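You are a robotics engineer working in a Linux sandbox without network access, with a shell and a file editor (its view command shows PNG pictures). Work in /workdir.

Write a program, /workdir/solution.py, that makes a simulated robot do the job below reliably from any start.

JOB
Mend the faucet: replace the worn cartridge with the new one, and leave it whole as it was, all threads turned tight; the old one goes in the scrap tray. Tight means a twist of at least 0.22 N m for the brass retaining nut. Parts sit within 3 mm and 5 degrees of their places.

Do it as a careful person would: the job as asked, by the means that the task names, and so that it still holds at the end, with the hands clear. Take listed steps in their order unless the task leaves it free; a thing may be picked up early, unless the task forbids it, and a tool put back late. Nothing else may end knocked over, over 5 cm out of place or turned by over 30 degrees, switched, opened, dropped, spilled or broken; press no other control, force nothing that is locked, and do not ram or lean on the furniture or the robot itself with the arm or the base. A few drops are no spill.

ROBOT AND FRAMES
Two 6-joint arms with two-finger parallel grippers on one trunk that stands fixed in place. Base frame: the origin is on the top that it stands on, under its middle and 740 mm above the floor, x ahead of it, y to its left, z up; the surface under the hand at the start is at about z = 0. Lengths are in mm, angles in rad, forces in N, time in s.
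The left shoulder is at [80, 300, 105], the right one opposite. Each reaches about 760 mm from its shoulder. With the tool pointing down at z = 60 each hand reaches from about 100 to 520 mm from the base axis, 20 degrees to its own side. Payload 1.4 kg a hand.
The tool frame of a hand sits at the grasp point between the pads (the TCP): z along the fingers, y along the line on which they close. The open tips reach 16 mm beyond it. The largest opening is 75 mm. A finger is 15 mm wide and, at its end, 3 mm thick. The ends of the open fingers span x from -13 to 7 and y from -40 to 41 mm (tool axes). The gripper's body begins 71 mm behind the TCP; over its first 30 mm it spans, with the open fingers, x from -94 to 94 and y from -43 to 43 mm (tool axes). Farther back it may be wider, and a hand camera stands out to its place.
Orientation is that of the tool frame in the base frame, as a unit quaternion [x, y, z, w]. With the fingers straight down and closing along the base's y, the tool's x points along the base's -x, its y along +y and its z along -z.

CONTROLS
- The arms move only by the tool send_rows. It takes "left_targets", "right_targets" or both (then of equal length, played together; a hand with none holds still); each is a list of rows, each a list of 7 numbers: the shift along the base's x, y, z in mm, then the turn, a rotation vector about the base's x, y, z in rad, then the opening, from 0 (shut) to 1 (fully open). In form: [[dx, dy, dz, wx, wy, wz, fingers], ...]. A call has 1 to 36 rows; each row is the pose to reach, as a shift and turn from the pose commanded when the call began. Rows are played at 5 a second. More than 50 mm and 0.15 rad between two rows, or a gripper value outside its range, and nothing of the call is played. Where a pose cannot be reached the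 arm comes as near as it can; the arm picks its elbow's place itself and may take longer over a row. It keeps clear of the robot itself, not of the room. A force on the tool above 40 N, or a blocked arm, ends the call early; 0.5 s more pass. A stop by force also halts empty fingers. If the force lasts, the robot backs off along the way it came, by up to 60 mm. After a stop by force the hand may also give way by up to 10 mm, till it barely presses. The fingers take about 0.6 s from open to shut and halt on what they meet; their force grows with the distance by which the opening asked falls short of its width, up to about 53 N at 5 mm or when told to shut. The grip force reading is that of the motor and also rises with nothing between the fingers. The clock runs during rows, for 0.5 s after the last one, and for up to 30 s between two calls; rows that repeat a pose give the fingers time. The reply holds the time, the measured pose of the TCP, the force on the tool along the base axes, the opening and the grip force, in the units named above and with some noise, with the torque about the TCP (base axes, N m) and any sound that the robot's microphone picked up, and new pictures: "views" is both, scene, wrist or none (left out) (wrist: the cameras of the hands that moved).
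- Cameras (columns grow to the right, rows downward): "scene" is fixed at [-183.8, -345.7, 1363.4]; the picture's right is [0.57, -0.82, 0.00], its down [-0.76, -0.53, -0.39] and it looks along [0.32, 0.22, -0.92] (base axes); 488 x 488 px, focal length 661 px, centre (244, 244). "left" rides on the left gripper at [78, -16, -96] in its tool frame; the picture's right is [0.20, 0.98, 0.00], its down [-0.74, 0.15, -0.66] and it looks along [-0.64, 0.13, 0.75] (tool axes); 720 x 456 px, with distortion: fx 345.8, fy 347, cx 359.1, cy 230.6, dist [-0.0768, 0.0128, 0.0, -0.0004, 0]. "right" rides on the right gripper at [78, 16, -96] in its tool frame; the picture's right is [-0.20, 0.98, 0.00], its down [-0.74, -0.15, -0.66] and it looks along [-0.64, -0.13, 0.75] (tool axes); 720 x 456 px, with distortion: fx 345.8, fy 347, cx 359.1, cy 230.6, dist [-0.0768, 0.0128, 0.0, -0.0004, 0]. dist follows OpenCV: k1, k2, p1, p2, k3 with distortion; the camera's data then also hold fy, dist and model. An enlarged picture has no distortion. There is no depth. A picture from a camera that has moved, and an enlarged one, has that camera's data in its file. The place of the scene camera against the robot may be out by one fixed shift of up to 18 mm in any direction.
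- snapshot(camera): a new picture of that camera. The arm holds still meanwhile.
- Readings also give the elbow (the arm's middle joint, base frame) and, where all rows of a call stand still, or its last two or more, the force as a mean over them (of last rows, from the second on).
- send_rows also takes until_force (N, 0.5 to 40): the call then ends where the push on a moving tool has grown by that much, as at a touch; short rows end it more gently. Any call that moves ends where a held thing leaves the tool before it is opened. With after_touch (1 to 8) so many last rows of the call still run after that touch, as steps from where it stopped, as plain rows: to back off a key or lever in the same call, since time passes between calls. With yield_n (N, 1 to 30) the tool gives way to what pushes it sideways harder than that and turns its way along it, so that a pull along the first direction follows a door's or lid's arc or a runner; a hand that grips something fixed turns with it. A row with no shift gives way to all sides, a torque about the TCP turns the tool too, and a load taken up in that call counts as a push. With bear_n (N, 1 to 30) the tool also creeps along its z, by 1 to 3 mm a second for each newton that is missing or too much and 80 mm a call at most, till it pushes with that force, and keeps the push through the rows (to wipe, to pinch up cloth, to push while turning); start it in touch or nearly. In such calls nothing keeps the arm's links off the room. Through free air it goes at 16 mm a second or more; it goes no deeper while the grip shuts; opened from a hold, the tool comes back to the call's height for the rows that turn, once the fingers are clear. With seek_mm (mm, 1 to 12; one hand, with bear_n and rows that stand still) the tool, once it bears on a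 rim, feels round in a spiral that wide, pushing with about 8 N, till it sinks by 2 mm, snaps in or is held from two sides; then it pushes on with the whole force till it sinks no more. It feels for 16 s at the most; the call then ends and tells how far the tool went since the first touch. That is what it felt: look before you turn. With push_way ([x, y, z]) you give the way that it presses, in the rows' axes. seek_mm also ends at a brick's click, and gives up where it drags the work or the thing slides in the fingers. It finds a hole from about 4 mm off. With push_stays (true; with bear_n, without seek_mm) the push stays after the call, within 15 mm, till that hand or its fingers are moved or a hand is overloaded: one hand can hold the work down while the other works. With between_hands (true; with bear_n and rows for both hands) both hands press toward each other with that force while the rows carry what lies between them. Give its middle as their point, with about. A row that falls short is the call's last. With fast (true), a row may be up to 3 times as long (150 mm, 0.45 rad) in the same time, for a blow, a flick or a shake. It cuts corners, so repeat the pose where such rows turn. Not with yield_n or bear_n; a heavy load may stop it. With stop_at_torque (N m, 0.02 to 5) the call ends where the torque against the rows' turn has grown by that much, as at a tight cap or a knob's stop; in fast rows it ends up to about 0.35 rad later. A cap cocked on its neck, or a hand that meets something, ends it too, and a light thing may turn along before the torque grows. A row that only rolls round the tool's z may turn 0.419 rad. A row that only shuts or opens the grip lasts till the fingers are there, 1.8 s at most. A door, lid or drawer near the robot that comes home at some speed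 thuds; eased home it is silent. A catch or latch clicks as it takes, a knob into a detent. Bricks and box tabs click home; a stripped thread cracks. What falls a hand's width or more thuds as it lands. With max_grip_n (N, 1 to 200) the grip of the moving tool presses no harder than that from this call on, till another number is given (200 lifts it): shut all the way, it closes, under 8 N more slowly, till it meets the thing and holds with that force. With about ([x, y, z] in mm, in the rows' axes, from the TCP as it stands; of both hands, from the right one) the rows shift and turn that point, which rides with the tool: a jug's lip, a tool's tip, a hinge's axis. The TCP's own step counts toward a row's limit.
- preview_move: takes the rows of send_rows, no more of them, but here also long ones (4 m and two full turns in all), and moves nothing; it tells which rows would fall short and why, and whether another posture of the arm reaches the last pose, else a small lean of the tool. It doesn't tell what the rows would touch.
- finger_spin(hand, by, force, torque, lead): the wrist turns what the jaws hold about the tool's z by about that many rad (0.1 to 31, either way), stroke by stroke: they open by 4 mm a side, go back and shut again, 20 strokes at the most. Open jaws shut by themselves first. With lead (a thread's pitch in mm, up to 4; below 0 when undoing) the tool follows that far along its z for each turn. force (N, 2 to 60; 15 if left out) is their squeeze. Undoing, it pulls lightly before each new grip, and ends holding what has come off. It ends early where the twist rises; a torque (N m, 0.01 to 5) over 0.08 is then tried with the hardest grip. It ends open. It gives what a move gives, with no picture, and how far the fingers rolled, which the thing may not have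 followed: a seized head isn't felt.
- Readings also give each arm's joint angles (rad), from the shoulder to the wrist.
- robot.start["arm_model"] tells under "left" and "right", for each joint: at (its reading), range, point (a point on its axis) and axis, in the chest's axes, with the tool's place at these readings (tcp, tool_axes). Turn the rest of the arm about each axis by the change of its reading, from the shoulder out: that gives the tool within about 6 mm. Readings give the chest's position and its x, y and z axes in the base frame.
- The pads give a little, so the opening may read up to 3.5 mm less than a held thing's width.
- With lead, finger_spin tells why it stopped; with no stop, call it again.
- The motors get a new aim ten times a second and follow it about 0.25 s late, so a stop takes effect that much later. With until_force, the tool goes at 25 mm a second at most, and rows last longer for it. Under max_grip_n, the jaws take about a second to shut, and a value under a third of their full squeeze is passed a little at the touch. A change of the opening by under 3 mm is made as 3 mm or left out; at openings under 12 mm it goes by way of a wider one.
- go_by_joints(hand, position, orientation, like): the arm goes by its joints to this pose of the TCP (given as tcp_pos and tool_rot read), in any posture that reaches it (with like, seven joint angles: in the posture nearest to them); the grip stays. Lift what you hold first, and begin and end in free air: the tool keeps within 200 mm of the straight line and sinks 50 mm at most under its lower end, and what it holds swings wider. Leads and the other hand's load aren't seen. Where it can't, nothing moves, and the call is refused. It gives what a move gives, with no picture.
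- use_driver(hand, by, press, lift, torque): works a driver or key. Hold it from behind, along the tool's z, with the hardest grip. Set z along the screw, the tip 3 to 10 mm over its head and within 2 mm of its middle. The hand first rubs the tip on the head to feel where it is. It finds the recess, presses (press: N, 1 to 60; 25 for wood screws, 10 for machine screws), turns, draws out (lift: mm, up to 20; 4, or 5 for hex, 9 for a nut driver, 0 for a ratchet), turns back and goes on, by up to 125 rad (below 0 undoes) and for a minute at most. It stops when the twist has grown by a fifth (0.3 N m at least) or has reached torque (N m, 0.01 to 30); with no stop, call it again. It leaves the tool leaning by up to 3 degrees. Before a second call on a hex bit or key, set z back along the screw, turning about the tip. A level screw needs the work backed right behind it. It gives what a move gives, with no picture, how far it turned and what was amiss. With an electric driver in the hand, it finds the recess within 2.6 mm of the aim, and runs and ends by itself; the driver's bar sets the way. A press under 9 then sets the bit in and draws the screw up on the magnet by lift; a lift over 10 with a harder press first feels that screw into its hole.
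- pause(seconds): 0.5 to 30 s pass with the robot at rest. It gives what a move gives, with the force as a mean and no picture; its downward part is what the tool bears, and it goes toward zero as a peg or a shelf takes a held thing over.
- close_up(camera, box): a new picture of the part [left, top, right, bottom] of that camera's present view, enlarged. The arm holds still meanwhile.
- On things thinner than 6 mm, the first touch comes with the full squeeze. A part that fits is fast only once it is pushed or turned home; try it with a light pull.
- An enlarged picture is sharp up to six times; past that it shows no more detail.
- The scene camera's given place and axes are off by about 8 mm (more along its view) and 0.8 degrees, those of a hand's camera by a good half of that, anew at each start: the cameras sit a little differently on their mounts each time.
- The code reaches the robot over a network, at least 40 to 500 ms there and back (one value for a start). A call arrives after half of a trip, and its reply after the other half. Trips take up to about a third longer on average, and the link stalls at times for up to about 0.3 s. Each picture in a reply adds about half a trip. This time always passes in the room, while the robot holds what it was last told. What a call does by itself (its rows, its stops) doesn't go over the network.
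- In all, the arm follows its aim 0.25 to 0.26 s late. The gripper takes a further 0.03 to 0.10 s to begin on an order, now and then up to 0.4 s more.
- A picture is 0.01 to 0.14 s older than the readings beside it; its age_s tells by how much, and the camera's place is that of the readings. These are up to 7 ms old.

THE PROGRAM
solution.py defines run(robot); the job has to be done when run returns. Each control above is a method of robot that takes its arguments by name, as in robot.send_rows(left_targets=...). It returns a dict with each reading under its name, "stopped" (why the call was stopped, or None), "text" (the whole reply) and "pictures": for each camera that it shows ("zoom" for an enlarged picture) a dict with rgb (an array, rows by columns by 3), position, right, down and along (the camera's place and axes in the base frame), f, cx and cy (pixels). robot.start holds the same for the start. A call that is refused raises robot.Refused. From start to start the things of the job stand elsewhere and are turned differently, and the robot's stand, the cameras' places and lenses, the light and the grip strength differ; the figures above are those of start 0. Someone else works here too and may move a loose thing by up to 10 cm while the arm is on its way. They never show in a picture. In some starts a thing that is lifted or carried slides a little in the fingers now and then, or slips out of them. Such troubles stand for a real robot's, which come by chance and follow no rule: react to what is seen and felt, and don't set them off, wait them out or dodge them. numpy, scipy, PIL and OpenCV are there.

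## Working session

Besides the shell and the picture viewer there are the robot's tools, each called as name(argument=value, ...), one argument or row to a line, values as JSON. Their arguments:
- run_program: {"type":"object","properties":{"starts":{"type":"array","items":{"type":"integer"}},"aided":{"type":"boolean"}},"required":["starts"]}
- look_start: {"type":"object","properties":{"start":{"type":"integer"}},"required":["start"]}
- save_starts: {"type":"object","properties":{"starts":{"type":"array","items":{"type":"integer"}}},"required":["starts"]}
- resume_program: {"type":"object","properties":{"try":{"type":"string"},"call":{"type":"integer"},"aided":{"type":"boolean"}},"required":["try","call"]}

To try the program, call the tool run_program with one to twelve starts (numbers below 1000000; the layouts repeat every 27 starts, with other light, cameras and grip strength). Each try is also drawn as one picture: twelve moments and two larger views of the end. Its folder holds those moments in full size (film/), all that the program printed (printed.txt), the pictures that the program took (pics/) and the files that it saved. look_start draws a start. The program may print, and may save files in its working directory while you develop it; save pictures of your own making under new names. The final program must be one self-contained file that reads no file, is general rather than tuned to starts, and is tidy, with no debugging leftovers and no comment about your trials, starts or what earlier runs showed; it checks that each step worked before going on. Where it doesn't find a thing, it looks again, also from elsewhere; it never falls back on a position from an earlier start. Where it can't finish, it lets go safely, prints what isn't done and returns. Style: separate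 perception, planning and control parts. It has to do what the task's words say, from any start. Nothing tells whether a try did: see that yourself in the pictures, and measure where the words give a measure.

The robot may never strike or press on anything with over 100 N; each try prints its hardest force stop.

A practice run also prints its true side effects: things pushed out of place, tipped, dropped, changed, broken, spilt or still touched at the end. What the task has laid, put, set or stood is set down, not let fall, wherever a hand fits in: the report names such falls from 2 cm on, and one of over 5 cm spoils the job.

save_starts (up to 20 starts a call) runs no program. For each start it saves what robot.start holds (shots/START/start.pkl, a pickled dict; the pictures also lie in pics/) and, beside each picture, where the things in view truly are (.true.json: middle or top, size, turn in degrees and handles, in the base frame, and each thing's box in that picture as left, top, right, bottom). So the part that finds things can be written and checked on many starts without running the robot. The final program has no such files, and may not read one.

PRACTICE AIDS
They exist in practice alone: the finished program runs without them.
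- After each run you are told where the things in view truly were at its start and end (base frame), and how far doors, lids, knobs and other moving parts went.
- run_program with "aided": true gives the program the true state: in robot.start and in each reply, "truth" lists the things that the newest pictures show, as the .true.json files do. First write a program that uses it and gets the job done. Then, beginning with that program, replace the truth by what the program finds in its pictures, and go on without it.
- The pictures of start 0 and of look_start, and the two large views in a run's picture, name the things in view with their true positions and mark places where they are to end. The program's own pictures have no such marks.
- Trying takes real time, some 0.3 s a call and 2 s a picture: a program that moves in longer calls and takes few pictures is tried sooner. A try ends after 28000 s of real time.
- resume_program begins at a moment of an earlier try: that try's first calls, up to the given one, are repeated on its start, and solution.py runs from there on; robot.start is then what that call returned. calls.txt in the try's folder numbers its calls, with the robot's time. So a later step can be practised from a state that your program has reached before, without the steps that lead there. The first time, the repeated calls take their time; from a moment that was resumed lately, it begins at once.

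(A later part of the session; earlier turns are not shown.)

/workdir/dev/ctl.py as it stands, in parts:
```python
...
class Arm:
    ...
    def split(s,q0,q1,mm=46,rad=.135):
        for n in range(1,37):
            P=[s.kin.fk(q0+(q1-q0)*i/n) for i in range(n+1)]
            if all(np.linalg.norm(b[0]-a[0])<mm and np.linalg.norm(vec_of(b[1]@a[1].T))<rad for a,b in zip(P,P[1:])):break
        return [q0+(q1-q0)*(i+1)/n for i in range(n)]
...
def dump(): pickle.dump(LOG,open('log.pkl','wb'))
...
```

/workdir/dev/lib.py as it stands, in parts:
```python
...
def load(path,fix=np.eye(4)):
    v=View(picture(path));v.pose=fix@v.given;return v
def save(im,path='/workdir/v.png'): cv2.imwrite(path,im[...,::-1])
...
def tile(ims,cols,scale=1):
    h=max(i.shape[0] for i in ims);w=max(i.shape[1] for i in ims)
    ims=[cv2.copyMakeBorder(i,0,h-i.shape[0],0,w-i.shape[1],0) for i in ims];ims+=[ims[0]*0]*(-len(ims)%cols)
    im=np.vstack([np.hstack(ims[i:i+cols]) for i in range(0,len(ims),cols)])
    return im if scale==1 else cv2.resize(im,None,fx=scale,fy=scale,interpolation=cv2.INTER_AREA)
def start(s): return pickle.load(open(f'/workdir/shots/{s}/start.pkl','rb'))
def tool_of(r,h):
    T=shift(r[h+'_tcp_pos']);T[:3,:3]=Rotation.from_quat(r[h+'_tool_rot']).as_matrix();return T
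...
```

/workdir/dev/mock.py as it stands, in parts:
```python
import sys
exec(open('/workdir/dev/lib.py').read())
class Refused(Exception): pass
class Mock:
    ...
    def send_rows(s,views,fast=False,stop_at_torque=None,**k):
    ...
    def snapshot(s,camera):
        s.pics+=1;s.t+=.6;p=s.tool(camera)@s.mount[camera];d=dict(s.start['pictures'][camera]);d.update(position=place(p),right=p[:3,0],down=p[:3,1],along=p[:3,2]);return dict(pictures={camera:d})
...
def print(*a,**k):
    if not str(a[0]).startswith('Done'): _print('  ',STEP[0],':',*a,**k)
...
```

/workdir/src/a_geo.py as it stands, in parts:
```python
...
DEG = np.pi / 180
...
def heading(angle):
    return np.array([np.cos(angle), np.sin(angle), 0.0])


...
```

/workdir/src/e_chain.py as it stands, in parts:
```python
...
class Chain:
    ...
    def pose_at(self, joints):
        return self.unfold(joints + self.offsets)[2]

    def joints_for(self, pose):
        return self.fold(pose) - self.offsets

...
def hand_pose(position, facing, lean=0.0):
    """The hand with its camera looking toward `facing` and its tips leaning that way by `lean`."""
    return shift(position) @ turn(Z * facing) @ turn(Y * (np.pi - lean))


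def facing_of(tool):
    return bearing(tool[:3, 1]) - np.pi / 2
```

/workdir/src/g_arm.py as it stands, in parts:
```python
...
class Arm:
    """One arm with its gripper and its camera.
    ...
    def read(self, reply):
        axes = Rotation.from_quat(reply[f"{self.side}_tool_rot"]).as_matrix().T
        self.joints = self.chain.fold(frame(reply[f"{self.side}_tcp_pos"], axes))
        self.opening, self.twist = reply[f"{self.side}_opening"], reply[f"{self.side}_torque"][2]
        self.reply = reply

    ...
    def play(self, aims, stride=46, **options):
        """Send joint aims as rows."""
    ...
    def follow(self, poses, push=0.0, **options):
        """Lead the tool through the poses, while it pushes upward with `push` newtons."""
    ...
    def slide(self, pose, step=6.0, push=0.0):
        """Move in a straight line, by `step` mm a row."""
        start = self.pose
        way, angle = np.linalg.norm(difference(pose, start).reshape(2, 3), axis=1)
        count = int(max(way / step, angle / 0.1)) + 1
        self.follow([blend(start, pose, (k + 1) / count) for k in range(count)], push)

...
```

```bash
cd /workdir; grep -n "" runs/024_start1/log.txt | cut -d: -f2- | awk '$1>=84' | cut -c1-170 | head -70
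```

```text
84 t=142     shut 31.4 31.4 52.1
85 t=146     stroke False lift 2.2 twist -0.05 open 31.4 [0.1 -0.1 -3.0 0.2 -0.1 -0.0]
89 t=151     shut 31.4 31.4 51.9
90 t=154     stroke False lift 3.0 twist -0.07 open 31.4 [-0.2 -0.2 -2.9 0.2 0.0 -0.5]
94 t=160     shut 31.4 31.4 52.1
95 t=162     stroke False lift 3.7 twist -0.06 open 31.4 [-0.9 -0.8 -2.9 -0.2 0.6 -0.2]
99 t=168     shut 31.4 31.4 51.5
100 t=171     stroke False lift 4.5 twist -0.06 open 31.4 [-1.1 -0.8 -2.2 -0.0 0.6 -0.2]
101 t=172     slide z=152.5 push 0 [-0.7 0.2 -9.5 0.7 0.5 -0.3] f [-2 2 -11]
105 t=178     shut 31.4 31.4 52.0
106 t=181     stroke False lift 5.2 twist 0.0 open 31.4 [-1.3 -1.1 -3.1 0.1 0.9 -0.6]
107 t=182     slide z=152.4 push 0 [-0.7 0.6 -9.8 0.5 0.4 -0.3] f [-3 2 -10]
111 t=188     shut 31.4 31.4 52.4
112 t=191     stroke False lift 6.0 twist -0.04 open 31.4 [-0.7 -0.8 -3.0 -0.3 0.6 -0.2]
113 t=192     slide z=153.2 push 0 [-0.8 0.3 -9.2 1.2 0.7 -0.3] f [-2 3 -12]
117 t=199     shut 31.4 31.4 51.7
118 t=201     stroke False lift 6.7 twist -0.07 open 31.4 [-1.1 -1.2 -1.8 -0.1 0.7 0.0]
119 t=203     slide z=155.1 push 0 [-0.5 0.5 -9.6 0.7 0.5 -0.3] f [-2 3 -11]
123 t=208     shut 31.4 31.4 51.7
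124 t=211     stroke False lift 7.5 twist 0.0 open 31.4 [-0.8 -0.8 -1.8 -0.1 0.5 0.0]
125 t=213     slide z=155.9 push 0 [-0.8 0.7 -1.6 -0.0 -0.0 -0.1] f [-0 2 -1]
126 t=215     ! send_rows stopped in row 8 (left hand): the held thing left the tool; the commanded pose is now the measured one
126 t=215 Trouble: a part slipped from the fingers.
131 t=223     travel left [147 73 206] [-1.1 0.4 -0.2 0.2 0.1 -0.2]
133 t=223       fit FAUCET+CARTRIDGE r8 0.80 [-0.2 0.2 0.1 -0.1 0.1 -0.1]
133 t=223     see nut True [147.3 73.3 141.5] tilt 0 T [148.0, 76.0, 128.0] yaw -104.0 tilt 0 z [117.0, 139.0]
133 t=223       fit NUT r0 0.82 [-0.2 0.4 7.1 -0.1 0.0 7.6]
133 t=223     gauge nut lift 7.1 yaw 34.3 T [148.0, 76.0, 128.0] yaw -104.0 tilt 0 z [117.0, 139.0]
136 t=226       fit FAUCET+CARTRIDGE r8 0.79 [-0.4 0.3 0.2 -0.2 0.2 0.0]
136 t=226     see nut True [147.0 73.4 132.8] tilt 0 T [148.0, 76.0, 128.0] yaw -104.0 tilt 0 z [117.0, 139.0]
137 t=230     settle [0.6 -0.5 -0.3 -0.2 0.1 0.1] sag [0.4 1.2 0.1 1.1 -1.0 1.6]
139 t=233     shut 31.4 31.4 51.6
140 t=235     ! send_rows stopped in row 5 (left hand): the held thing left the tool; the commanded pose is now the measured one
140 t=235 Trouble: a part slipped from the fingers.
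145 t=241     travel left [147 73 198] [0.0 -0.2 0.7 -0.2 -0.1 -0.3]
147 t=241       fit FAUCET+CARTRIDGE r8 0.82 [0.1 0.0 -0.2 -0.1 0.0 -0.0]
147 t=241     see nut True [147.4 73.2 132.8] tilt 0 T [148.0, 76.0, 128.0] yaw -103.0 tilt 0 z [117.0, 139.0]
147 t=241       fit NUT r0 0.83 [-0.2 0.4 7.1 -0.1 -0.0 -30.6]
147 t=241     gauge nut lift 7.1 yaw 94.6 T [148.0, 76.0, 128.0] yaw -103.0 tilt 0 z [117.0, 139.0]
150 t=245       fit FAUCET+CARTRIDGE r8 0.80 [-0.1 -0.1 0.2 -0.1 0.1 0.0]
150 t=245     see nut True [147.3 73.0 132.8] tilt 0 T [148.0, 76.0, 128.0] yaw -103.0 tilt 0 z [117.0, 139.0]
151 t=248     settle [0.8 0.6 -0.9 0.1 0.0 -0.0] sag [-1.6 1.1 2.5 -0.4 -1.1 -0.5]
153 t=251     shut 31.4 31.4 51.9
154 t=252     ! send_rows stopped in row 5 (left hand): the held thing left the tool; the commanded pose is now the measured one
154 t=252 Trouble: a part slipped from the fingers.
156 t=255 Stopped: a part slipped from the fingers. Not done: unscrew the nut, put the worn cartridge in the tray, put the new cartridge in, seat the new cartridge, put t
159 t=260     travel left [271 415 215] [-1.9 -0.8 2.3 0.5 0.3 0.3]
```

```bash
cd /workdir; cat >> dev/lib.py <<'E'
def pics_of(run):
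    """call number -> picture file"""
    L=pickle.load(open(f'/workdir/runs/{run}/log.pkl','rb'))
    ns=[n for n,name,_ in L['calls'] if name in('snapshot','close_up')]
    fs=[f for f in sorted(glob.glob(f'/workdir/runs/{run}/pics/*.png'),key=lambda f:int(os.path.basename(f).split('_')[0])) if not os.path.basename(f).startswith('000')]
    return dict(zip(ns[::-1],fs[::-1])),L
E
cat > dev/calls.py <<'E'
import sys;exec(open('/workdir/dev/lib.py').read())
P,L=pics_of(sys.argv[1]);h=sys.argv[2]
for n,name,r in L['calls']:
    if int(sys.argv[3])<=n<=int(sys.argv[4]):
        if h+'_tcp_pos' in r: print(n,name,r['t'],r[h+'_tcp_pos'],r[h+'_opening'],r[h+'_gripper_force'],r[h+'_ft_force'],r[h+'_torque'],r[h+'_joint angles'][-1],r['stopped'])
        else: print(n,name,os.path.basename(P[n]),[(t['name'],t['centre'],t['yaw'],t['tilt']) for t in r.get('truth',[]) if len(sys.argv)>5 and sys.argv[5] in t['name']])
E
cat > dev/show.py <<'E'
import sys;exec(open('/workdir/dev/lib.py').read())
P,L=pics_of(sys.argv[1]);ims=[]
for n in sys.argv[4:]:
    im=np.array(Image.open(P[int(n)]).convert('RGB'));im=cv2.resize(im,None,fx=min(720/im.shape[1],456/im.shape[0]),fy=min(720/im.shape[1],456/im.shape[0]));cv2.putText(im,n,(5,30),0,1,(0,255,0),2);ims.append(im)
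save(tile(ims,int(sys.argv[2]),float(sys.argv[3])))
E
python3 dev/calls.py 024_start1 left 122 156 nut; rm -f v.png; python3 dev/show.py 024_start1 3 .7 133 136 150
```

```text
122 send_rows 207.4 [152.8, 77.8, 148.3] 49.3 0.0 [0.3, -2.0, 1.0] [-0.02, 0.04, 0.01] -1.133 None
123 send_rows 208.4 [153.2, 78.1, 148.1] 31.4 51.7 [-0.3, -3.1, 2.2] [0.11, 0.09, 0.06] -1.134 None
124 send_rows 211.1 [151.0, 77.0, 147.9] 31.4 51.9 [0.9, -1.4, 0.3] [0.01, -0.04, 0.0] 1.662 None
125 send_rows 212.6 [150.1, 77.8, 156.3] 31.4 51.6 [-0.2, 1.8, -1.4] [-0.04, -0.02, -0.01] 1.66 None
126 send_rows 214.7 [150.5, 79.2, 196.8] 0.0 40.5 [-0.2, -0.8, 0.1] [-0.04, 0.0, -0.02] 1.656 stopped in row 8 (left hand): the held thing left the tool; the commanded pose is now the measured one
127 send_rows 215.6 [150.6, 79.1, 196.7] 0.0 40.1 [-0.9, 0.2, -0.2] [-0.01, 0.0, 0.02] 1.656 None
128 send_rows 216.8 [150.3, 79.0, 196.8] 75.0 0.1 [0.5, 0.7, 0.5] [-0.01, 0.01, 0.04] 1.656 None
129 send_rows 218.1 [150.0, 79.5, 219.2] 49.0 0.0 [-0.5, -0.8, -0.8] [0.0, 0.0, -0.02] 1.656 None
130 go_by_joints 219.0 [151.0, 78.3, 219.5] 49.0 0.1 [0.8, 0.9, -0.8] [0.04, 0.05, -0.01] 1.656 None
131 send_rows 222.9 [149.5, 80.7, 208.1] 49.0 0.0 [0.1, 0.3, 1.1] [-0.01, 0.02, 0.02] 0.014 None
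132 snapshot 160_left.png [('brass retaining nut', [148.0, 76.0, 128.0], -104.0, 0)]
133 close_up 161_zoom.png [('brass retaining nut', [148.0, 76.0, 128.0], -104.0, 0)]
134 send_rows 226.2 [153.3, 79.3, 151.2] 49.0 0.1 [1.1, -1.5, 0.4] [0.02, 0.0, 0.04] 0.01 None
135 snapshot 163_left.png [('brass retaining nut', [148.0, 76.0, 128.0], -104.0, 0)]
136 close_up 164_zoom.png [('brass retaining nut', [148.0, 76.0, 128.0], -104.0, 0)]
137 send_rows 229.7 [151.7, 78.0, 149.7] 49.0 0.0 [-0.5, 1.8, -1.5] [-0.03, -0.03, 0.02] 0.012 None
138 send_rows 231.3 [151.4, 79.7, 149.9] 49.0 0.1 [0.7, -0.1, -0.2] [-0.03, 0.03, 0.0] -1.007 None
139 send_rows 232.8 [152.9, 78.2, 149.8] 31.4 51.6 [0.4, 0.0, 1.1] [0.04, -0.01, -0.01] -1.014 None
140 send_rows 234.9 [162.0, 51.0, 148.5] 0.0 40.0 [-0.9, 0.3, 0.3] [-0.06, -0.02, -0.01] 0.361 stopped in row 5 (left hand): the held thing left the tool; the commanded pose is now the measured one
141 send_rows 235.7 [161.6, 52.1, 148.9] 0.0 39.9 [0.9, -0.2, 0.4] [-0.05, -0.04, 0.01] 0.361 None
142 send_rows 237.1 [160.7, 54.2, 148.6] 75.0 0.0 [0.3, 0.2, 0.0] [-0.02, 0.0, 0.01] 0.361 None
143 send_rows 238.6 [158.7, 60.5, 217.3] 49.0 0.1 [0.4, 0.7, -1.5] [0.01, 0.03, -0.01] 0.356 None
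144 go_by_joints 239.4 [161.3, 54.2, 219.0] 49.0 0.1 [-0.7, 0.7, -0.7] [0.04, 0.02, 0.01] 0.358 None
145 send_rows 241.2 [150.5, 80.0, 200.7] 49.0 0.1 [-0.4, 0.1, 0.6] [0.02, 0.01, 0.02] 0.009 None
146 snapshot 175_left.png [('brass retaining nut', [148.0, 76.0, 128.0], -103.0, 0)]
147 close_up 176_zoom.png [('brass retaining nut', [148.0, 76.0, 128.0], -103.0, 0)]
148 send_rows 244.6 [153.1, 79.0, 149.9] 49.0 0.1 [-0.2, -1.4, 0.7] [0.05, -0.02, 0.03] 0.012 None
149 snapshot 178_left.png [('brass retaining nut', [148.0, 76.0, 128.0], -103.0, 0)]
150 close_up 179_zoom.png [('brass retaining nut', [148.0, 76.0, 128.0], -103.0, 0)]
151 send_rows 248.1 [152.2, 78.7, 149.2] 49.0 0.1 [-0.9, -0.1, -0.3] [0.01, -0.05, 0.02] 0.009 None
152 send_rows 249.8 [152.7, 78.6, 150.2] 49.0 0.1 [0.1, -2.6, -0.3] [-0.02, -0.05, 0.07] -1.007 None
153 send_rows 250.8 [152.4, 78.3, 150.2] 31.4 51.9 [1.8, -1.8, 0.9] [0.05, 0.08, 0.01] -1.007 None
154 send_rows 252.3 [157.9, 56.4, 150.7] 0.0 39.6 [1.2, -1.6, 0.3] [-0.11, 0.02, -0.02] 0.216 stopped in row 5 (left hand): the held thing left the tool; the commanded pose is now the measured one
155 send_rows 253.2 [157.7, 53.4, 150.4] 0.0 39.2 [-0.6, 1.1, -0.9] [-0.07, 0.01, 0.0] 0.22 None
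156 send_rows 254.6 [157.3, 54.2, 150.6] 74.9 0.0 [0.1, 0.2, -0.5] [-0.01, 0.02, -0.02] 0.218 None
```

View /workdir/v.png

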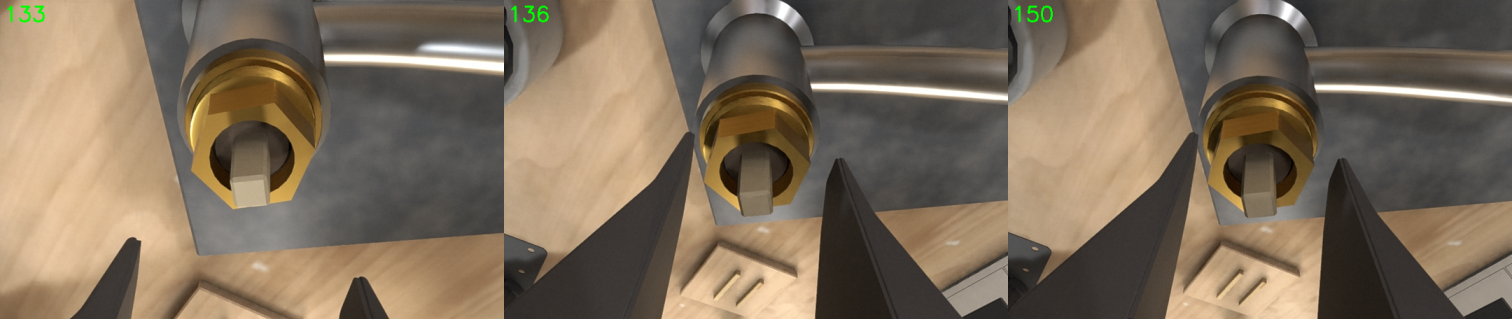

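```bash
cd /workdir; python3 dev/calls.py 024_start1 left 78 125 nut | cut -c1-140; python3 - <<'E'
exec(open('/workdir/dev/lib.py').read())
print(start(1)['arm_model']['left']['range'])
E
```

```text
78 snapshot 097_left.png [('brass retaining nut', [148.0, 76.0, 122.0], -138.0, 0)]
79 close_up 098_zoom.png [('brass retaining nut', [148.0, 76.0, 122.0], -138.0, 0)]
80 send_rows 138.6 [151.6, 78.5, 144.4] 49.4 0.1 [0.4, -1.8, 1.4] [0.06, 0.03, 0.0] 0.012 None
81 snapshot 100_left.png [('brass retaining nut', [148.0, 76.0, 122.0], -138.0, 0)]
82 close_up 101_zoom.png [('brass retaining nut', [148.0, 76.0, 122.0], -138.0, 0)]
83 send_rows 141.3 [151.9, 77.7, 143.2] 49.4 0.1 [0.4, -1.6, 0.9] [-0.03, -0.03, 0.02] -1.573 None
84 send_rows 142.4 [151.7, 77.2, 142.8] 31.4 52.1 [0.8, -1.4, 0.9] [-0.29, -0.08, 0.02] -1.573 None
85 send_rows 145.5 [151.9, 77.6, 141.4] 31.4 52.5 [-0.7, -3.4, 0.1] [0.2, -0.18, -0.05] 1.665 None
86 send_rows 146.4 [151.5, 77.0, 141.5] 31.4 52.2 [0.8, 1.1, -0.3] [0.12, -0.12, 0.01] 1.665 None
87 send_rows 147.4 [151.7, 77.2, 141.5] 49.3 0.1 [-0.7, 0.1, 0.2] [0.0, 0.0, 0.01] 1.663 None
88 send_rows 150.1 [151.1, 77.3, 143.4] 49.3 0.1 [1.3, -2.7, 1.4] [-0.02, -0.05, 0.0] -1.129 None
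89 send_rows 151.2 [151.4, 77.0, 143.9] 31.4 51.9 [1.5, -1.7, 2.6] [-0.09, 0.14, 0.05] -1.134 None
90 send_rows 153.8 [151.6, 77.5, 142.3] 31.4 51.8 [-0.8, -3.3, -0.2] [0.13, -0.26, -0.07] 1.655 None
91 send_rows 154.7 [151.4, 76.8, 141.8] 31.4 52.0 [-0.2, 0.2, 0.3] [-0.01, -0.27, 0.02] 1.655 None
92 send_rows 155.8 [151.5, 76.9, 141.8] 49.3 0.1 [0.5, 0.3, 0.3] [-0.03, 0.01, 0.01] 1.655 None
93 send_rows 158.4 [153.3, 77.1, 144.7] 49.3 0.0 [0.7, -1.8, 0.7] [0.0, 0.04, 0.02] -1.133 None
94 send_rows 159.5 [153.1, 77.6, 144.6] 31.4 52.1 [0.9, -3.0, 0.8] [0.21, 0.12, 0.08] -1.136 None
95 send_rows 162.2 [150.9, 76.9, 143.0] 31.4 52.1 [0.6, -4.5, 0.9] [0.09, -0.05, -0.06] 1.656 None
96 send_rows 163.0 [150.7, 76.4, 143.0] 31.4 52.0 [-2.8, -0.6, 0.4] [0.11, -0.25, 0.08] 1.655 None
97 send_rows 164.0 [151.6, 76.9, 142.9] 49.3 0.0 [-1.0, 0.4, -0.8] [-0.01, 0.01, 0.01] 1.653 None
98 send_rows 166.7 [151.7, 78.0, 145.9] 49.3 0.1 [1.9, -1.4, 0.1] [0.01, 0.05, 0.0] -1.133 None
99 send_rows 168.3 [152.3, 77.6, 146.1] 31.4 51.5 [1.5, -1.7, 0.2] [0.02, 0.11, 0.05] -1.134 None
100 send_rows 170.9 [150.7, 76.9, 144.5] 31.4 52.2 [0.4, -2.9, 1.1] [0.12, -0.09, -0.06] 1.658 None
101 send_rows 172.4 [150.0, 77.1, 145.0] 31.4 51.7 [-2.3, 2.4, -10.8] [-0.39, -0.17, 0.03] 1.656 None
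102 send_rows 173.2 [149.7, 75.9, 144.6] 31.4 51.8 [-0.4, 1.6, 0.4] [-0.29, -0.11, 0.0] 1.656 None
103 send_rows 174.3 [150.0, 76.1, 144.5] 49.3 0.1 [0.3, -0.2, -0.7] [-0.02, -0.02, 0.01] 1.656 None
104 send_rows 177.0 [152.7, 77.9, 145.9] 49.3 0.0 [0.2, -3.0, 1.1] [-0.01, -0.07, 0.06] -1.133 None
105 send_rows 178.1 [153.0, 77.9, 145.9] 31.4 52.0 [2.0, -2.3, 0.2] [0.04, 0.07, 0.02] -1.133 None
106 send_rows 180.8 [150.5, 76.6, 144.4] 31.4 52.3 [-1.6, -2.0, -0.1] [-0.26, -0.3, 0.0] 1.651 None
107 send_rows 182.2 [149.8, 77.2, 144.6] 31.4 52.1 [-2.9, 2.5, -9.9] [-0.51, -0.2, 0.1] 1.648 None
108 send_rows 183.1 [150.3, 76.2, 144.5] 31.4 51.6 [-1.3, -2.3, -0.6] [-0.25, -0.18, 0.09] 1.648 None
109 send_rows 184.2 [150.4, 76.3, 144.5] 49.3 0.0 [-0.6, -1.3, 0.0] [-0.02, -0.03, 0.02] 1.648 None
110 send_rows 186.8 [151.8, 78.7, 147.0] 49.3 0.1 [0.8, -1.8, 0.6] [-0.04, 0.06, 0.03] -1.134 None
111 send_rows 187.9 [153.0, 77.8, 146.6] 31.4 52.4 [0.2, -1.5, 0.9] [0.03, 0.02, 0.07] -1.141 None
112 send_rows 190.7 [151.1, 76.9, 145.2] 31.4 52.0 [1.4, -5.3, 0.9] [0.42, 0.09, -0.04] 1.656 None
113 send_rows 192.2 [150.3, 77.2, 146.0] 31.4 51.6 [-2.5, 2.6, -11.6] [-0.5, -0.19, 0.03] 1.653 None
114 send_rows 193.2 [150.0, 76.3, 145.5] 31.4 52.0 [-0.8, 1.2, 0.4] [-0.34, -0.1, 0.05] 1.653 None
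115 send_rows 194.3 [149.6, 76.0, 145.5] 49.3 0.0 [-0.4, 0.9, -1.4] [0.01, 0.0, -0.02] 1.653 None
116 send_rows 197.0 [151.7, 78.6, 148.6] 49.3 0.0 [1.0, -1.7, 1.3] [-0.02, 0.02, 0.05] -1.131 None
117 send_rows 198.6 [152.7, 77.7, 148.6] 31.4 51.7 [0.7, -0.8, 0.3] [0.09, 0.1, 0.05] -1.133 None
118 send_rows 201.2 [150.7, 76.6, 147.1] 31.4 51.7 [1.3, -2.3, -0.3] [0.1, -0.1, -0.07] 1.66 None
119 send_rows 202.8 [150.2, 77.1, 147.5] 31.4 52.0 [-2.2, 2.7, -10.7] [-0.43, -0.19, 0.05] 1.658 None
120 send_rows 203.6 [150.1, 75.8, 147.2] 31.4 51.7 [-0.4, 1.2, 0.7] [-0.33, -0.19, 0.02] 1.66 None
121 send_rows 204.7 [150.4, 76.2, 147.2] 49.3 0.1 [-0.3, -2.1, 0.0] [0.02, 0.02, 0.0] 1.658 None
122 send_rows 207.4 [152.8, 77.8, 148.3] 49.3 0.0 [0.3, -2.0, 1.0] [-0.02, 0.04, 0.01] -1.133 None
123 send_rows 208.4 [153.2, 78.1, 148.1] 31.4 51.7 [-0.3, -3.1, 2.2] [0.11, 0.09, 0.06] -1.134 None
124 send_rows 211.1 [151.0, 77.0, 147.9] 31.4 51.9 [0.9, -1.4, 0.3] [0.01, -0.04, 0.0] 1.662 None
125 send_rows 212.6 [150.1, 77.8, 156.3] 31.4 51.6 [-0.2, 1.8, -1.4] [-0.04, -0.02, -0.01] 1.66 None
[[-2.58309, 3.01942], [-1.53589, 2.05949], [0.0, 0.0], [0.03491, 3.05433], [-1.53589, 1.53589], [0.03491, 3.10669], [-2.05949, 2.05949]]
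```

```bash
cd /workdir; cat > dev/t20.py <<'E'
exec(open('/workdir/dev/lib.py').read())
P,L=pics_of('024_start1')
for n,name,r in L['calls']:
    if n in (80,83,84,85,88,89,90,123,124,137,138,139,140,153,154):
        T=tool_of(r,'left');print(n,r['left_joint angles'],'facing %.1f'%(facing_of(T)/DEG),'z',T[:3,2])
E
python3 dev/t20.py
```

```text
80 [1.182, 0.038, 0.0, 1.709, 1.388, 1.578, 0.012] facing -67.0 z [ 0.01 -0.01 -1.  ]
83 [1.367, -0.138, 0.0, 1.881, 1.395, 1.574, -1.573] facing -168.3 z [ 0. -0. -1.]
84 [1.367, -0.145, 0.0, 1.89, 1.384, 1.574, -1.573] facing -168.4 z [ 0.01 -0.01 -1.  ]
85 [1.002, -0.152, 0.0, 1.901, 1.389, 1.578, 1.665] facing 38.0 z [ 0.01  0.   -1.  ]
88 [1.351, -0.065, 0.0, 1.815, 1.384, 1.574, -1.129] facing -142.1 z [ 0.   -0.01 -1.  ]
89 [1.351, -0.068, 0.0, 1.817, 1.382, 1.574, -1.134] facing -142.4 z [ 0.01 -0.01 -1.  ]
90 [1.0, -0.15, 0.0, 1.895, 1.393, 1.576, 1.655] facing 37.6 z [ 0.01  0.   -1.  ]
123 [1.344, -0.068, 0.0, 1.799, 1.4, 1.578, -1.134] facing -142.1 z [ 0.01 -0.01 -1.  ]
124 [0.998, -0.15, 0.0, 1.874, 1.414, 1.567, 1.662] facing 38.1 z [-0.   -0.01 -1.  ]
137 [1.178, 0.04, 0.0, 1.686, 1.407, 1.573, 0.012] facing -66.7 z [ 0.   -0.01 -1.  ]
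138 [1.339, -0.051, 0.0, 1.777, 1.412, 1.578, -1.007] facing -134.5 z [ 0.01 -0.   -1.  ]
139 [1.337, -0.051, 0.0, 1.777, 1.405, 1.58, -1.014] facing -134.7 z [ 0.01 -0.01 -1.  ]
140 [1.124, 0.037, 0.0, 1.682, 1.304, 1.569, 0.361] facing -43.8 z [ 0.05 -0.11 -0.99]
153 [1.335, -0.047, 0.0, 1.772, 1.408, 1.578, -1.007] facing -134.2 z [ 0.01 -0.01 -1.  ]
154 [1.141, 0.045, 0.0, 1.667, 1.337, 1.553, 0.216] facing -53.1 z [ 0.02 -0.09 -1.  ]
```

```bash
cd /workdir; grep -v "  fit \|travel" runs/024_start4/log.txt | awk '$1>=37 && ($1<=75 || $1>=170)' | cut -c1-170 | head -90
```

```text
37 t=78   offsets [0.4 0.9 -0.7 -0.7 2.0 -0.9] [209.4 -111.5 0.0]
37 t=78 Done: survey the table.
37 t=78   hover right new cartridge lean 90
40 t=84     see new cartridge False [382.9 -329.8 16.4] tilt 86 T [347.0, -421.0, 18.0] yaw 171.0 tilt 90 z [0.0, 36.0]
40 t=84   search new cartridge
50 t=101   hover right new cartridge lean 90
53 t=107     see new cartridge True [349.5 -437.8 19.6] tilt 90 T [347.0, -421.0, 18.0] yaw 171.0 tilt 90 z [0.0, 36.0]
53 t=107   take new cartridge
56 t=111     see new cartridge True [349.9 -437.4 18.2] tilt 90 T [347.0, -421.0, 18.0] yaw 171.0 tilt 90 z [0.0, 36.0]
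57 t=116     settle [-2.1 -0.0 -1.6 -0.1 0.3 -0.0] sag [-0.2 -1.7 0.5 -2.1 1.7 -0.0]
58 t=117     shut 32.6 33.5 60.6
59 t=120     slide z=70.6 push 0 [-1.2 0.5 -2.5 0.2 0.6 0.0] f [-0 0 -3]
59 t=120   set_down new cartridge [325 -429 17]
62 t=126     see new cartridge True [285.1 -403.3 50.6] tilt 90 T [289.0, -403.0, 50.0] yaw -173.0 tilt 88 z [31.0, 68.0]
63 t=129     slide z=30.1 push 0 [-0.5 1.1 -1.8 0.4 0.6 -0.1] f [-1 -0 1]
64 t=131     slide z=24.1 push 0 [-0.9 0.8 2.3 0.2 0.3 0.0] f [1 -0 3]
65 t=132     slide z=18.1 push 0 [-0.9 0.8 7.8 0.3 0.3 0.0] f [1 -0 8]
68 t=137     slide z=76.9 push 0 [-0.2 0.6 -1.3 0.4 0.6 0.0] f [-0 -0 -2]
70 t=137     see new cartridge True [280.0 -401.6 19.2] tilt 91 T [286.0, -401.0, 18.0] yaw -121.0 tilt 90 z [0.0, 35.0]
70 t=137   hover right new cartridge lean 54
73 t=142     see new cartridge True [281.5 -401.6 18.8] tilt 91 T [286.0, -401.0, 18.0] yaw -121.0 tilt 90 z [0.0, 35.0]
73 t=142   take new cartridge
171 t=321     shut 31.4 31.2 59.7
172 t=324     stroke False lift 7.2 twist -0.03 open 31.2 [1.1 1.4 0.7 0.5 -0.7 0.0]
173 t=326     slide z=157.9 push 0 [-0.4 -0.1 -0.6 0.0 -0.0 -0.0] f [-1 -2 -2]
174 t=328     slide z=196.7 push 0 [-0.9 0.9 -0.9 0.0 0.2 0.1] f [1 -0 -2]
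174 t=328   set_down nut [84 -120 0]
177 t=332     see nut True [85.6 -124.0 50.6] tilt 1 T [81.0, -124.0, 44.0] yaw -121.0 tilt 1 z [32.0, 56.0]
178 t=336     slide z=33.2 push 0 [-0.4 -1.1 -0.7 -0.5 -0.4 0.4] f [1 0 -0]
179 t=338     slide z=27.2 push 0 [0.4 -1.0 4.1 -0.4 -0.4 0.2] f [-0 1 8]
182 t=342     slide z=81.7 push 0 [0.0 0.1 -0.2 0.2 0.0 0.2] f [1 0 -1]
184 t=342     see nut True [85.0 -122.9 18.3] tilt 0 T [81.0, -122.0, 11.0] yaw -120.0 tilt 0 z [0.0, 22.0]
184 t=342 Done: unscrew the nut.
185 t=348   hover left worn cartridge lean 20
188 t=354     see worn cartridge True [207.4 -111.5 126.4] tilt 0 T [202.0, -111.0, 117.0] yaw -73.0 tilt 0 z [77.0, 156.0]
188 t=354   take worn cartridge
191 t=358     see worn cartridge True [208.2 -111.1 126.4] tilt 0 T [202.0, -111.0, 117.0] yaw -73.0 tilt 0 z [77.0, 156.0]
192 t=362     settle [-0.1 2.3 -4.0 0.4 -0.3 -0.4] sag [0.4 -4.0 0.5 -3.0 2.4 -3.0]
194 t=362     see worn cartridge True [207.1 -111.6 126.1] tilt 0 T [202.0, -111.0, 117.0] yaw -73.0 tilt 0 z [77.0, 156.0]
195 t=366     settle [-2.4 1.9 -3.4 0.3 -0.2 -0.1] sag [3.4 -7.0 3.5 -6.0 5.4 -1.3]
197 t=366     see worn cartridge True [207.0 -111.7 126.0] tilt 0 T [202.0, -111.0, 117.0] yaw -73.0 tilt 0 z [77.0, 156.0]
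198 t=371     settle [-0.8 2.4 -4.9 0.5 0.1 -0.1] sag [3.7 -9.9 6.5 -9.0 5.7 -2.4]
198 t=371 Trouble: the fingers do not get to the worn cartridge.
200 t=373   hover left worn cartridge lean 20
203 t=376     see worn cartridge True [208.4 -111.0 126.8] tilt 0 T [202.0, -111.0, 117.0] yaw -73.0 tilt 0 z [77.0, 156.0]
203 t=376   take worn cartridge
206 t=379     see worn cartridge True [208.3 -111.0 126.4] tilt 0 T [202.0, -111.0, 117.0] yaw -73.0 tilt 0 z [77.0, 156.0]
207 t=384     settle [-0.4 1.2 -3.4 0.3 0.1 -0.1] sag [3.6 -11.6 9.5 -12.0 5.4 -3.0]
209 t=384     see worn cartridge True [207.2 -111.5 125.8] tilt 0 T [202.0, -111.0, 117.0] yaw -73.0 tilt 0 z [77.0, 156.0]
210 t=388     settle [-0.7 2.2 -5.3 0.8 0.2 0.1] sag [4.0 -10.6 12.5 -14.3 6.8 -1.9]
212 t=388     see worn cartridge True [207.0 -111.5 126.2] tilt 0 T [202.0, -111.0, 117.0] yaw -73.0 tilt 0 z [77.0, 156.0]
213 t=392     settle [-0.6 2.8 -4.1 0.8 0.3 -0.1] sag [3.5 -9.7 15.5 -13.0 6.0 -3.8]
213 t=392 Trouble: the fingers do not get to the worn cartridge.
215 t=395   hover left worn cartridge lean 20
218 t=397     see worn cartridge True [206.7 -111.4 126.4] tilt 0 T [202.0, -111.0, 117.0] yaw -73.0 tilt 0 z [77.0, 156.0]
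218 t=397   take worn cartridge
221 t=401     see worn cartridge True [206.3 -111.6 126.3] tilt 0 T [202.0, -111.0, 117.0] yaw -73.0 tilt 0 z [77.0, 156.0]
222 t=405     settle [-1.0 -0.1 0.7 -0.1 -0.1 0.0] sag [5.2 -11.2 16.2 -13.2 7.1 -2.1]
224 t=405     see worn cartridge True [206.6 -111.6 125.8] tilt 0 T [202.0, -111.0, 117.0] yaw -73.0 tilt 0 z [77.0, 156.0]
225 t=410     settle [-0.9 1.5 -4.6 0.9 0.4 -0.3] sag [5.5 -8.2 18.9 -10.6 5.7 -4.6]
226 t=411     shut 22.7 22.3 60.2
227 t=414 Trouble: a part slipped from the fingers.
229 t=416 Stopped: a part slipped from the fingers. Not done: put the worn cartridge in the tray, put the new cartridge in, seat the new cartridge, put the nut on, tighte
```

```bash
cd /workdir; grep -v "  fit \|travel" runs/024_start4/log.txt | awk '$1>=76 && $1<=92' | cut -c1-200; echo; grep -v "  fit " runs/024_start9/log.txt | awk '$1>=37' | cut -c1-250 | head -60
```

```text
76 t=146     see new cartridge True [281.3 -400.9 18.0] tilt 91 T [286.0, -401.0, 18.0] yaw -121.0 tilt 90 z [0.0, 35.0]
77 t=150     settle [-1.8 0.2 -2.0 0.4 0.4 -0.0] sag [-3.2 0.2 2.1 -0.4 -1.3 -1.6]
78 t=152     shut 22.7 22.6 59.8
79 t=154     slide z=68.0 push 0 [-0.4 1.1 -0.6 0.2 0.3 0.1] f [-0 -1 -1]
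79 t=154   set_down new cartridge [296 -412 0]
80 t=158     ! send_rows heard: thud | stopped in row 14 (right hand): the held thing left the tool; the commanded pose is now the measured one
80 t=158 Trouble: a part slipped from the fingers.
82 t=160 Done: stand the new cartridge up.
82 t=160   hover right lever lean 8
87 t=168     see lever True [208.4 -112.2 162.4] tilt 0 T [170.0, -121.0, 155.0] yaw -73.0 tilt 0 z [144.0, 167.0]
87 t=168   take lever
90 t=172     see lever True [208.6 -112.5 162.7] tilt 0 T [170.0, -121.0, 155.0] yaw -73.0 tilt 0 z [144.0, 167.0]
91 t=175     shut 34.6 34.9 59.9
92 t=176     ! send_rows heard: pop
92 t=176     slide z=185.6 push 0 [1.6 2.4 -3.6 -0.8 0.6 0.1] f [2 2 0]
92 t=176   set_down lever [244 -484 0]

37 t=74   offsets [-0.6 0.3 -0.4 -1.4 0.0 2.2] [209.6 -202.8 0.0]
37 t=74 Done: survey the table.
37 t=74   hover right new cartridge lean 90
38 t=80     travel right [428 -350 80] [-1.3 -0.0 3.1 0.1 -0.4 0.1]
40 t=80     see new cartridge True [450.7 -352.2 20.2] tilt 90 T [440.0, -350.0, 17.0] yaw 98.0 tilt 90 z [0.0, 34.0]
40 t=80   take new cartridge
43 t=83     see new cartridge True [452.9 -353.4 16.4] tilt 90 T [440.0, -350.0, 17.0] yaw 98.0 tilt 90 z [0.0, 34.0]
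44 t=87     settle [-0.4 -0.2 -1.2 -0.2 0.1 0.1] sag [0.8 -0.6 0.1 -2.4 2.5 0.1]
46 t=87     see new cartridge True [451.5 -352.4 17.8] tilt 90 T [440.0, -350.0, 17.0] yaw 98.0 tilt 90 z [0.0, 34.0]
47 t=91     settle [-1.9 0.6 -2.2 0.3 0.6 -0.2] sag [0.1 2.4 1.6 -0.3 0.1 1.9]
49 t=91     see new cartridge True [452.9 -352.5 17.0] tilt 90 T [440.0, -350.0, 17.0] yaw 98.0 tilt 90 z [0.0, 34.0]
50 t=95     settle [0.2 -0.5 -0.1 0.0 0.0 -0.2] sag [-0.7 3.3 0.2 0.2 -0.1 3.1]
50 t=95 Trouble: the fingers do not get to the new cartridge.
52 t=97   hover right new cartridge lean 90
53 t=101     travel right [428 -356 77] [-1.0 0.6 5.8 -0.0 -0.7 0.5]
55 t=101     see new cartridge True [450.5 -351.6 20.0] tilt 90 T [440.0, -350.0, 17.0] yaw 98.0 tilt 90 z [0.0, 34.0]
55 t=101   take new cartridge
58 t=104     see new cartridge True [453.4 -351.6 16.7] tilt 90 T [440.0, -350.0, 17.0] yaw 98.0 tilt 90 z [0.0, 34.0]
59 t=108     settle [-0.4 0.1 0.3 -0.1 0.1 0.2] sag [0.1 2.8 0.5 1.1 1.3 2.3]
61 t=108     see new cartridge True [451.7 -352.2 17.7] tilt 91 T [440.0, -350.0, 17.0] yaw 98.0 tilt 90 z [0.0, 34.0]
62 t=112     settle [-0.3 -0.3 -0.9 0.0 0.1 0.2] sag [-0.0 4.0 1.1 0.8 1.3 0.2]
63 t=114     shut 32.6 33.5 53.9
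64 t=116     slide z=71.2 push 0 [0.9 -0.2 -3.4 -0.0 0.1 -0.0] f [0 -0 -2]
64 t=116   set_down new cartridge [220 -521 17]
65 t=121     travel right [232 -500 61] [-1.4 0.3 -0.1 0.3 -0.4 0.1]
67 t=121     see new cartridge True [243.4 -477.7 52.7] tilt 89 T [235.0, -480.0, 49.0] yaw 150.0 tilt 88 z [31.0, 68.0]
68 t=124     slide z=31.1 push 0 [-1.1 1.3 -0.0 0.3 -0.0 0.0] f [-0 -0 -0]
69 t=125     slide z=25.1 push 0 [-1.1 1.1 4.2 0.2 0.0 -0.1] f [0 1 6]
72 t=129     slide z=79.7 push 0 [0.7 -0.8 0.6 -0.3 -0.3 -0.2] f [2 0 -2]
74 t=129     see new cartridge True [241.7 -475.6 20.8] tilt 90 T [236.0, -478.0, 17.0] yaw 150.0 tilt 90 z [0.0, 34.0]
74 t=129   hover right new cartridge lean 54
75 t=138     travel right [245 -469 79] [-0.3 -0.3 -0.2 -0.0 -0.2 -0.2]
77 t=138     see new cartridge True [245.5 -470.9 18.6] tilt 92 T [236.0, -478.0, 17.0] yaw 150.0 tilt 90 z [0.0, 34.0]
77 t=138   take new cartridge
80 t=142     see new cartridge True [246.3 -470.4 17.9] tilt 92 T [236.0, -478.0, 17.0] yaw 150.0 tilt 90 z [0.0, 34.0]
81 t=146     settle [-0.0 -0.8 -0.2 0.0 -0.2 -0.1] sag [-2.3 3.2 2.0 -2.0 0.2 -1.3]
82 t=147     shut 22.7 22.7 54.5
83 t=150     slide z=69.5 push 0 [0.2 -0.1 -0.4 -0.1 -0.3 -0.1] f [1 -1 -1]
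83 t=150   set_down new cartridge [236 -492 0]
84 t=155     travel right [229 -496 91] [-2.7 -0.7 -0.5 -0.7 -0.0 -0.0]
86 t=155     see new cartridge True [232.8 -492.0 82.4] tilt 1 T [229.0, -491.0, 71.0] yaw 121.0 tilt 2 z [31.0, 111.0]
87 t=158     slide z=62.1 push 0 [0.1 0.7 -0.7 -0.2 0.2 0.2] f [-1 0 1]
88 t=160     slide z=56.1 push 0 [-0.3 0.1 2.7 0.3 -0.2 -0.2] f [-0 -1 2]
89 t=161     slide z=50.1 push 0 [1.2 1.1 8.4 1.0 -0.6 -0.2] f [-2 -1 5]
92 t=165     slide z=108.9 push 0 [0.4 -1.9 0.2 0.2 0.1 -0.1] f [1 2 -2]
94 t=165     see new cartridge True [243.7 -485.6 51.0] tilt 12 T [240.0, -484.0, 38.0] yaw 120.0 tilt 10 z [-4.0, 80.0]
94 t=165 Done: stand the new cartridge up.
94 t=165   hover right lever lean 16
95 t=173     travel right [207 -203 214] [-2.5 -1.3 0.7 0.2 0.1 0.2]
97 t=173     see lever True [209.7 -203.3 163.4] tilt 1 T [169.0, -194.0, 155.0] yaw -108.0 tilt 0 z [144.0, 167.0]
97 t=173   take lever
100 t=176     see lever True [210.0 -203.4 163.5] tilt 0 T [169.0, -194.0, 155.0] yaw -108.0 tilt 0 z [144.0, 167.0]
101 t=180     settle [-1.5 -1.3 0.1 -0.2 0.2 0.1] sag [-2.3 1.3 2.6 1.0 0.8 -2.2]
102 t=181     shut 34.6 35.0 54.3
103 t=183     ! send_rows heard: pop
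103 t=183     slide z=187.4 push 0 [1.5 0.9 -3.8 -0.5 0.7 0.1] f [1 -0 -2]
103 t=183   set_down lever [220 -384 0]
104 t=186     ! send_rows right hand out of reach, approached as far as the arm can: row 11 (row 11: the arm would meet the robot's body; short by 20.0 mm and 0.0 rad)
104 t=186     travel right [214 -378 57] [-2.3 -0.2 51.6 0.1 0.4 -0.0]
106 t=186     see lever True [215.1 -380.6 108.3] tilt 13 T [194.0, -352.0, 93.0] yaw -149.0 tilt 12 z [70.0, 115.0]
```

```bash
cd /workdir; cat dev/build.sh; cp solution.py dev/keep_024.py; cat > solution.py <<'E'
def run(robot):
    def show(tag, r):
        print(tag, r["left_tcp_pos"], r["left_opening"], r["left_gripper_force"], r["left_ft_force"], r["left_torque"], r["left_joint angles"][-1], r["stopped"])
    for k in range(8):
        show("turn", robot.send_rows(left_targets=[[0,0,0,0,0,0.05,0],[0,0,0,0,0,0.1,0]], views="none"))
    robot.snapshot(camera="left")
    for k in range(4):
        show("lift", robot.send_rows(left_targets=[[0,0,4,0,0,0,0],[0,0,8,0,0,0,0]], views="none"))
    robot.snapshot(camera="left")
E
```

```text
#!/bin/bash
cd /workdir; cat src/[a-h]_*.py "$@" > solution.py; python3 -m py_compile solution.py && wc -l solution.py
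```

resume_program(
  try="runs/024_start1",
  call=139,
  aided=true,
)

```text
start 1: the program ran to its end; ended at 247 s after 14 calls; force stops 0; side effects: none; picture: runs/025_start1/film.png
truly, at the start (base frame, mm): old kitchen faucet middle [229.0, 94.0, 64.0], turned -138.0 degrees; new cartridge middle [336.0, -241.0, 38.0], turned 95.0 degrees; chrome dome middle [148.0, 76.0, 129.0], turned -138.0 degrees; faucet lever middle [126.0, 101.0, 155.0], turned -138.0 degrees; faucet scrap top [344.0, 377.0, 4.0], turned -103.0 degrees; scrap tray middle [344.0, 377.0, 15.0], turned -103.0 degrees; spare part board middle [268.0, -138.0, 8.0], turned -87.0 degrees; leaflet middle [554.0, 85.0, 133.0], turned -91.0 degrees; work light cord middle [819.0, -236.0, 52.0]
truly, at the end (base frame, mm): old kitchen faucet middle [229.0, 94.0, 64.0], turned -138.0 degrees; new cartridge middle [336.0, -241.0, 38.0], turned 95.0 degrees; brass retaining nut middle [148.0, 76.0, 128.0], turned -111.0 degrees; chrome dome middle [310.0, 519.0, 14.0], turned -28.0 degrees; faucet lever middle [209.0, 463.0, 9.0], turned -13.0 degrees; worn cartridge middle [148.0, 77.0, 117.0], turned -138.0 degrees; faucet scrap top [344.0, 377.0, 4.0], turned -103.0 degrees; spare part board middle [268.0, -138.0, 8.0], turned -87.0 degrees; leaflet middle [554.0, 85.0, 133.0], turned -91.0 degrees; scrap tray middle [344.0, 377.0, 15.0], turned -103.0 degrees
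turn [152.9, 78.1, 149.7] 31.4 51.6 [1.0, -1.1, 0.4] [0.2, 0.14, -0.31] -0.967 None
turn [153.0, 78.4, 149.6] 31.4 52.0 [0.4, 3.5, 0.5] [-0.02, 0.18, -0.84] -0.937 None
turn [152.4, 77.9, 149.6] 32.0 51.9 [-0.6, 2.9, 0.4] [0.04, -0.04, -1.2] -0.888 None
turn [152.0, 77.1, 149.4] 33.4 51.5 [0.0, -1.3, 1.1] [0.15, 0.04, -1.24] -0.799 None
turn [151.0, 75.9, 149.6] 34.6 52.6 [-1.3, 0.2, -0.1] [0.16, 0.07, -1.04] -0.688 None
turn [150.6, 73.7, 149.7] 35.4 52.1 [-0.4, 0.0, 0.5] [0.17, 0.1, -0.71] -0.572 None
turn [154.8, 48.3, 149.5] 0.0 35.6 [-0.1, 0.7, -0.3] [-0.06, -0.02, 0.02] -0.412 stopped in row 2 (left hand): the held thing left the tool; the commanded pose is now the measured one
turn [152.8, 53.0, 149.5] 0.0 35.3 [-0.9, 1.4, -1.8] [-0.03, 0.02, 0.0] -0.335 None
lift [152.8, 53.6, 157.5] 0.0 35.5 [-1.3, 3.0, -2.2] [-0.08, 0.04, -0.06] -0.333 None
lift [153.0, 54.5, 165.8] 0.0 35.8 [-0.5, 1.1, -1.3] [-0.04, 0.0, -0.01] -0.333 None
lift [153.1, 55.0, 173.6] 0.0 35.5 [-0.4, 2.2, -2.4] [-0.1, 0.0, 0.02] -0.332 None
lift [153.4, 54.6, 180.5] 0.0 34.9 [-0.9, 2.6, -1.6] [-0.05, 0.04, -0.01] -0.332 None
```

```bash
cd /workdir; cat > solution.py <<'E'
def run(robot):
    def show(tag, r):
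        print(tag, r["left_tcp_pos"], r["left_opening"], r["left_ft_force"], r["left_torque"][2], r["left_joint angles"][-1], r["stopped"], [l for l in r["text"].split("\n") if l.startswith("heard")])
    for k in range(7):
        show("lift", robot.send_rows(left_targets=[[0,0,4,0,0,0,0],[0,0,8,0,0,0,0]], views="none"))
    robot.snapshot(camera="left")
E
```

```text
(no output)
```

resume_program(
  try="runs/024_start1",
  call=139,
  aided=true,
)

```text
start 1: the program ran to its end; ended at 240 s after 8 calls; force stops 0; side effects: faucet nut is still touched; picture: runs/026_start1/film.png
truly, at the start (base frame, mm): old kitchen faucet middle [229.0, 94.0, 64.0], turned -138.0 degrees; new cartridge middle [336.0, -241.0, 38.0], turned 95.0 degrees; chrome dome middle [148.0, 76.0, 129.0], turned -138.0 degrees; faucet lever middle [126.0, 101.0, 155.0], turned -138.0 degrees; faucet scrap top [344.0, 377.0, 4.0], turned -103.0 degrees; scrap tray middle [344.0, 377.0, 15.0], turned -103.0 degrees; spare part board middle [268.0, -138.0, 8.0], turned -87.0 degrees; leaflet middle [554.0, 85.0, 133.0], turned -91.0 degrees; work light cord middle [819.0, -236.0, 52.0]
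truly, at the end (base frame, mm): old kitchen faucet middle [229.0, 94.0, 64.0], turned -138.0 degrees; new cartridge middle [336.0, -241.0, 38.0], turned 95.0 degrees; brass retaining nut middle [147.0, 79.0, 158.0], turned -105.0 degrees; chrome dome middle [310.0, 519.0, 14.0], turned -28.0 degrees; faucet lever middle [209.0, 463.0, 9.0], turned -13.0 degrees; worn cartridge middle [148.0, 77.0, 117.0], turned -137.0 degrees; faucet scrap top [344.0, 377.0, 4.0], turned -103.0 degrees; spare part board middle [268.0, -138.0, 8.0], turned -87.0 degrees; scrap tray middle [344.0, 377.0, 15.0], turned -103.0 degrees; leaflet middle [554.0, 85.0, 133.0], turned -91.0 degrees
lift [152.2, 79.2, 151.5] 31.4 [-0.4, 0.8, -1.8] 0.0 -1.014 None []
lift [152.2, 80.9, 160.4] 31.4 [-0.2, 1.1, -3.2] 0.0 -1.016 None []
lift [151.7, 81.9, 170.9] 31.4 [-0.2, 0.8, -2.4] 0.01 -1.016 None []
lift [152.0, 82.1, 179.6] 31.4 [-0.5, 2.1, -3.5] 0.0 -1.018 None []
lift [151.9, 81.8, 179.6] 31.4 [0.1, 2.0, -2.0] -0.01 -1.018 None []
lift [152.1, 81.6, 179.6] 31.4 [0.2, 1.0, -2.5] 0.01 -1.018 None []
lift [151.4, 81.5, 179.5] 31.4 [1.8, 0.1, -1.3] -0.01 -1.016 None []
```

```bash
cd /workdir; cat > dev/x2.py <<'E'


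import pickle
def run(robot):
    out = []
    arm = Arm(robot, "left"); rng = np.random.default_rng(1)
    arm.slide(hand_pose(arm.chain.base + (270, 0, 170), 0), step=40)
    def rec(tag, q): out.append((tag, q.copy(), arm.aim.copy(), arm.joints.copy()))
    for r, z, lean in ((200, 140, 0), (300, 140, 0), (400, 80, 0), (490, 140, 24)):
        pose = hand_pose(arm.chain.base + r * heading(0.5) + z * Z, 0.5, lean * DEG)
        arm.follow([pose]); q = arm.chain.joints_for(pose)
        for s in (1, -1, 1, -1):
            s = s * np.array([1, -1, 1, -1, 1, 1])
            arm.play(list(np.linspace(arm.aim, q + 0.022 * s, 4)[1:]) + [q + 0.022 * s]); rec(("band", r), q)
        for method in "ABC":
            for trial in range(3):
                arm.follow([arm.chain.pose_at(q + rng.uniform(-1, 1, 6) * 0.014)]); rec(("before", r), q)
                way = np.where(q > arm.joints, 1, -1) * arm.FRICTION
                if method == "A":
                    arm.play([q - arm.sag + size * (-1) ** k * way for k, size in enumerate([*np.linspace(2.3, 0.5, 10), 0])]); rec((method, r), q)
                if method == "B":
                    arm.play([q - arm.sag + size * (-1) ** k * way for k, size in enumerate([1.6, 1.4, 1.2, 1.0, 0.8, 0.5]) for _ in (0, 1)] + [q - arm.sag]); rec((method, r), q)
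                if method == "C":
                    for it in range(3):
                        miss, lead = q - arm.joints, arm.aim + arm.sag - arm.joints
                        aim = np.where(np.abs(miss) < 0.0007, arm.aim, np.where(miss * lead > 0, arm.aim + miss, q - arm.sag + 0.8 * np.sign(miss) * arm.FRICTION))
                        arm.play([(arm.aim + aim) / 2, aim, aim]); rec((method + str(it), r), q)
    pickle.dump((out, robot.start["arm_model"]), open("x2.pkl", "wb"))
E
dev/build.sh dev/x2.py
```

```text
1668 solution.py
```

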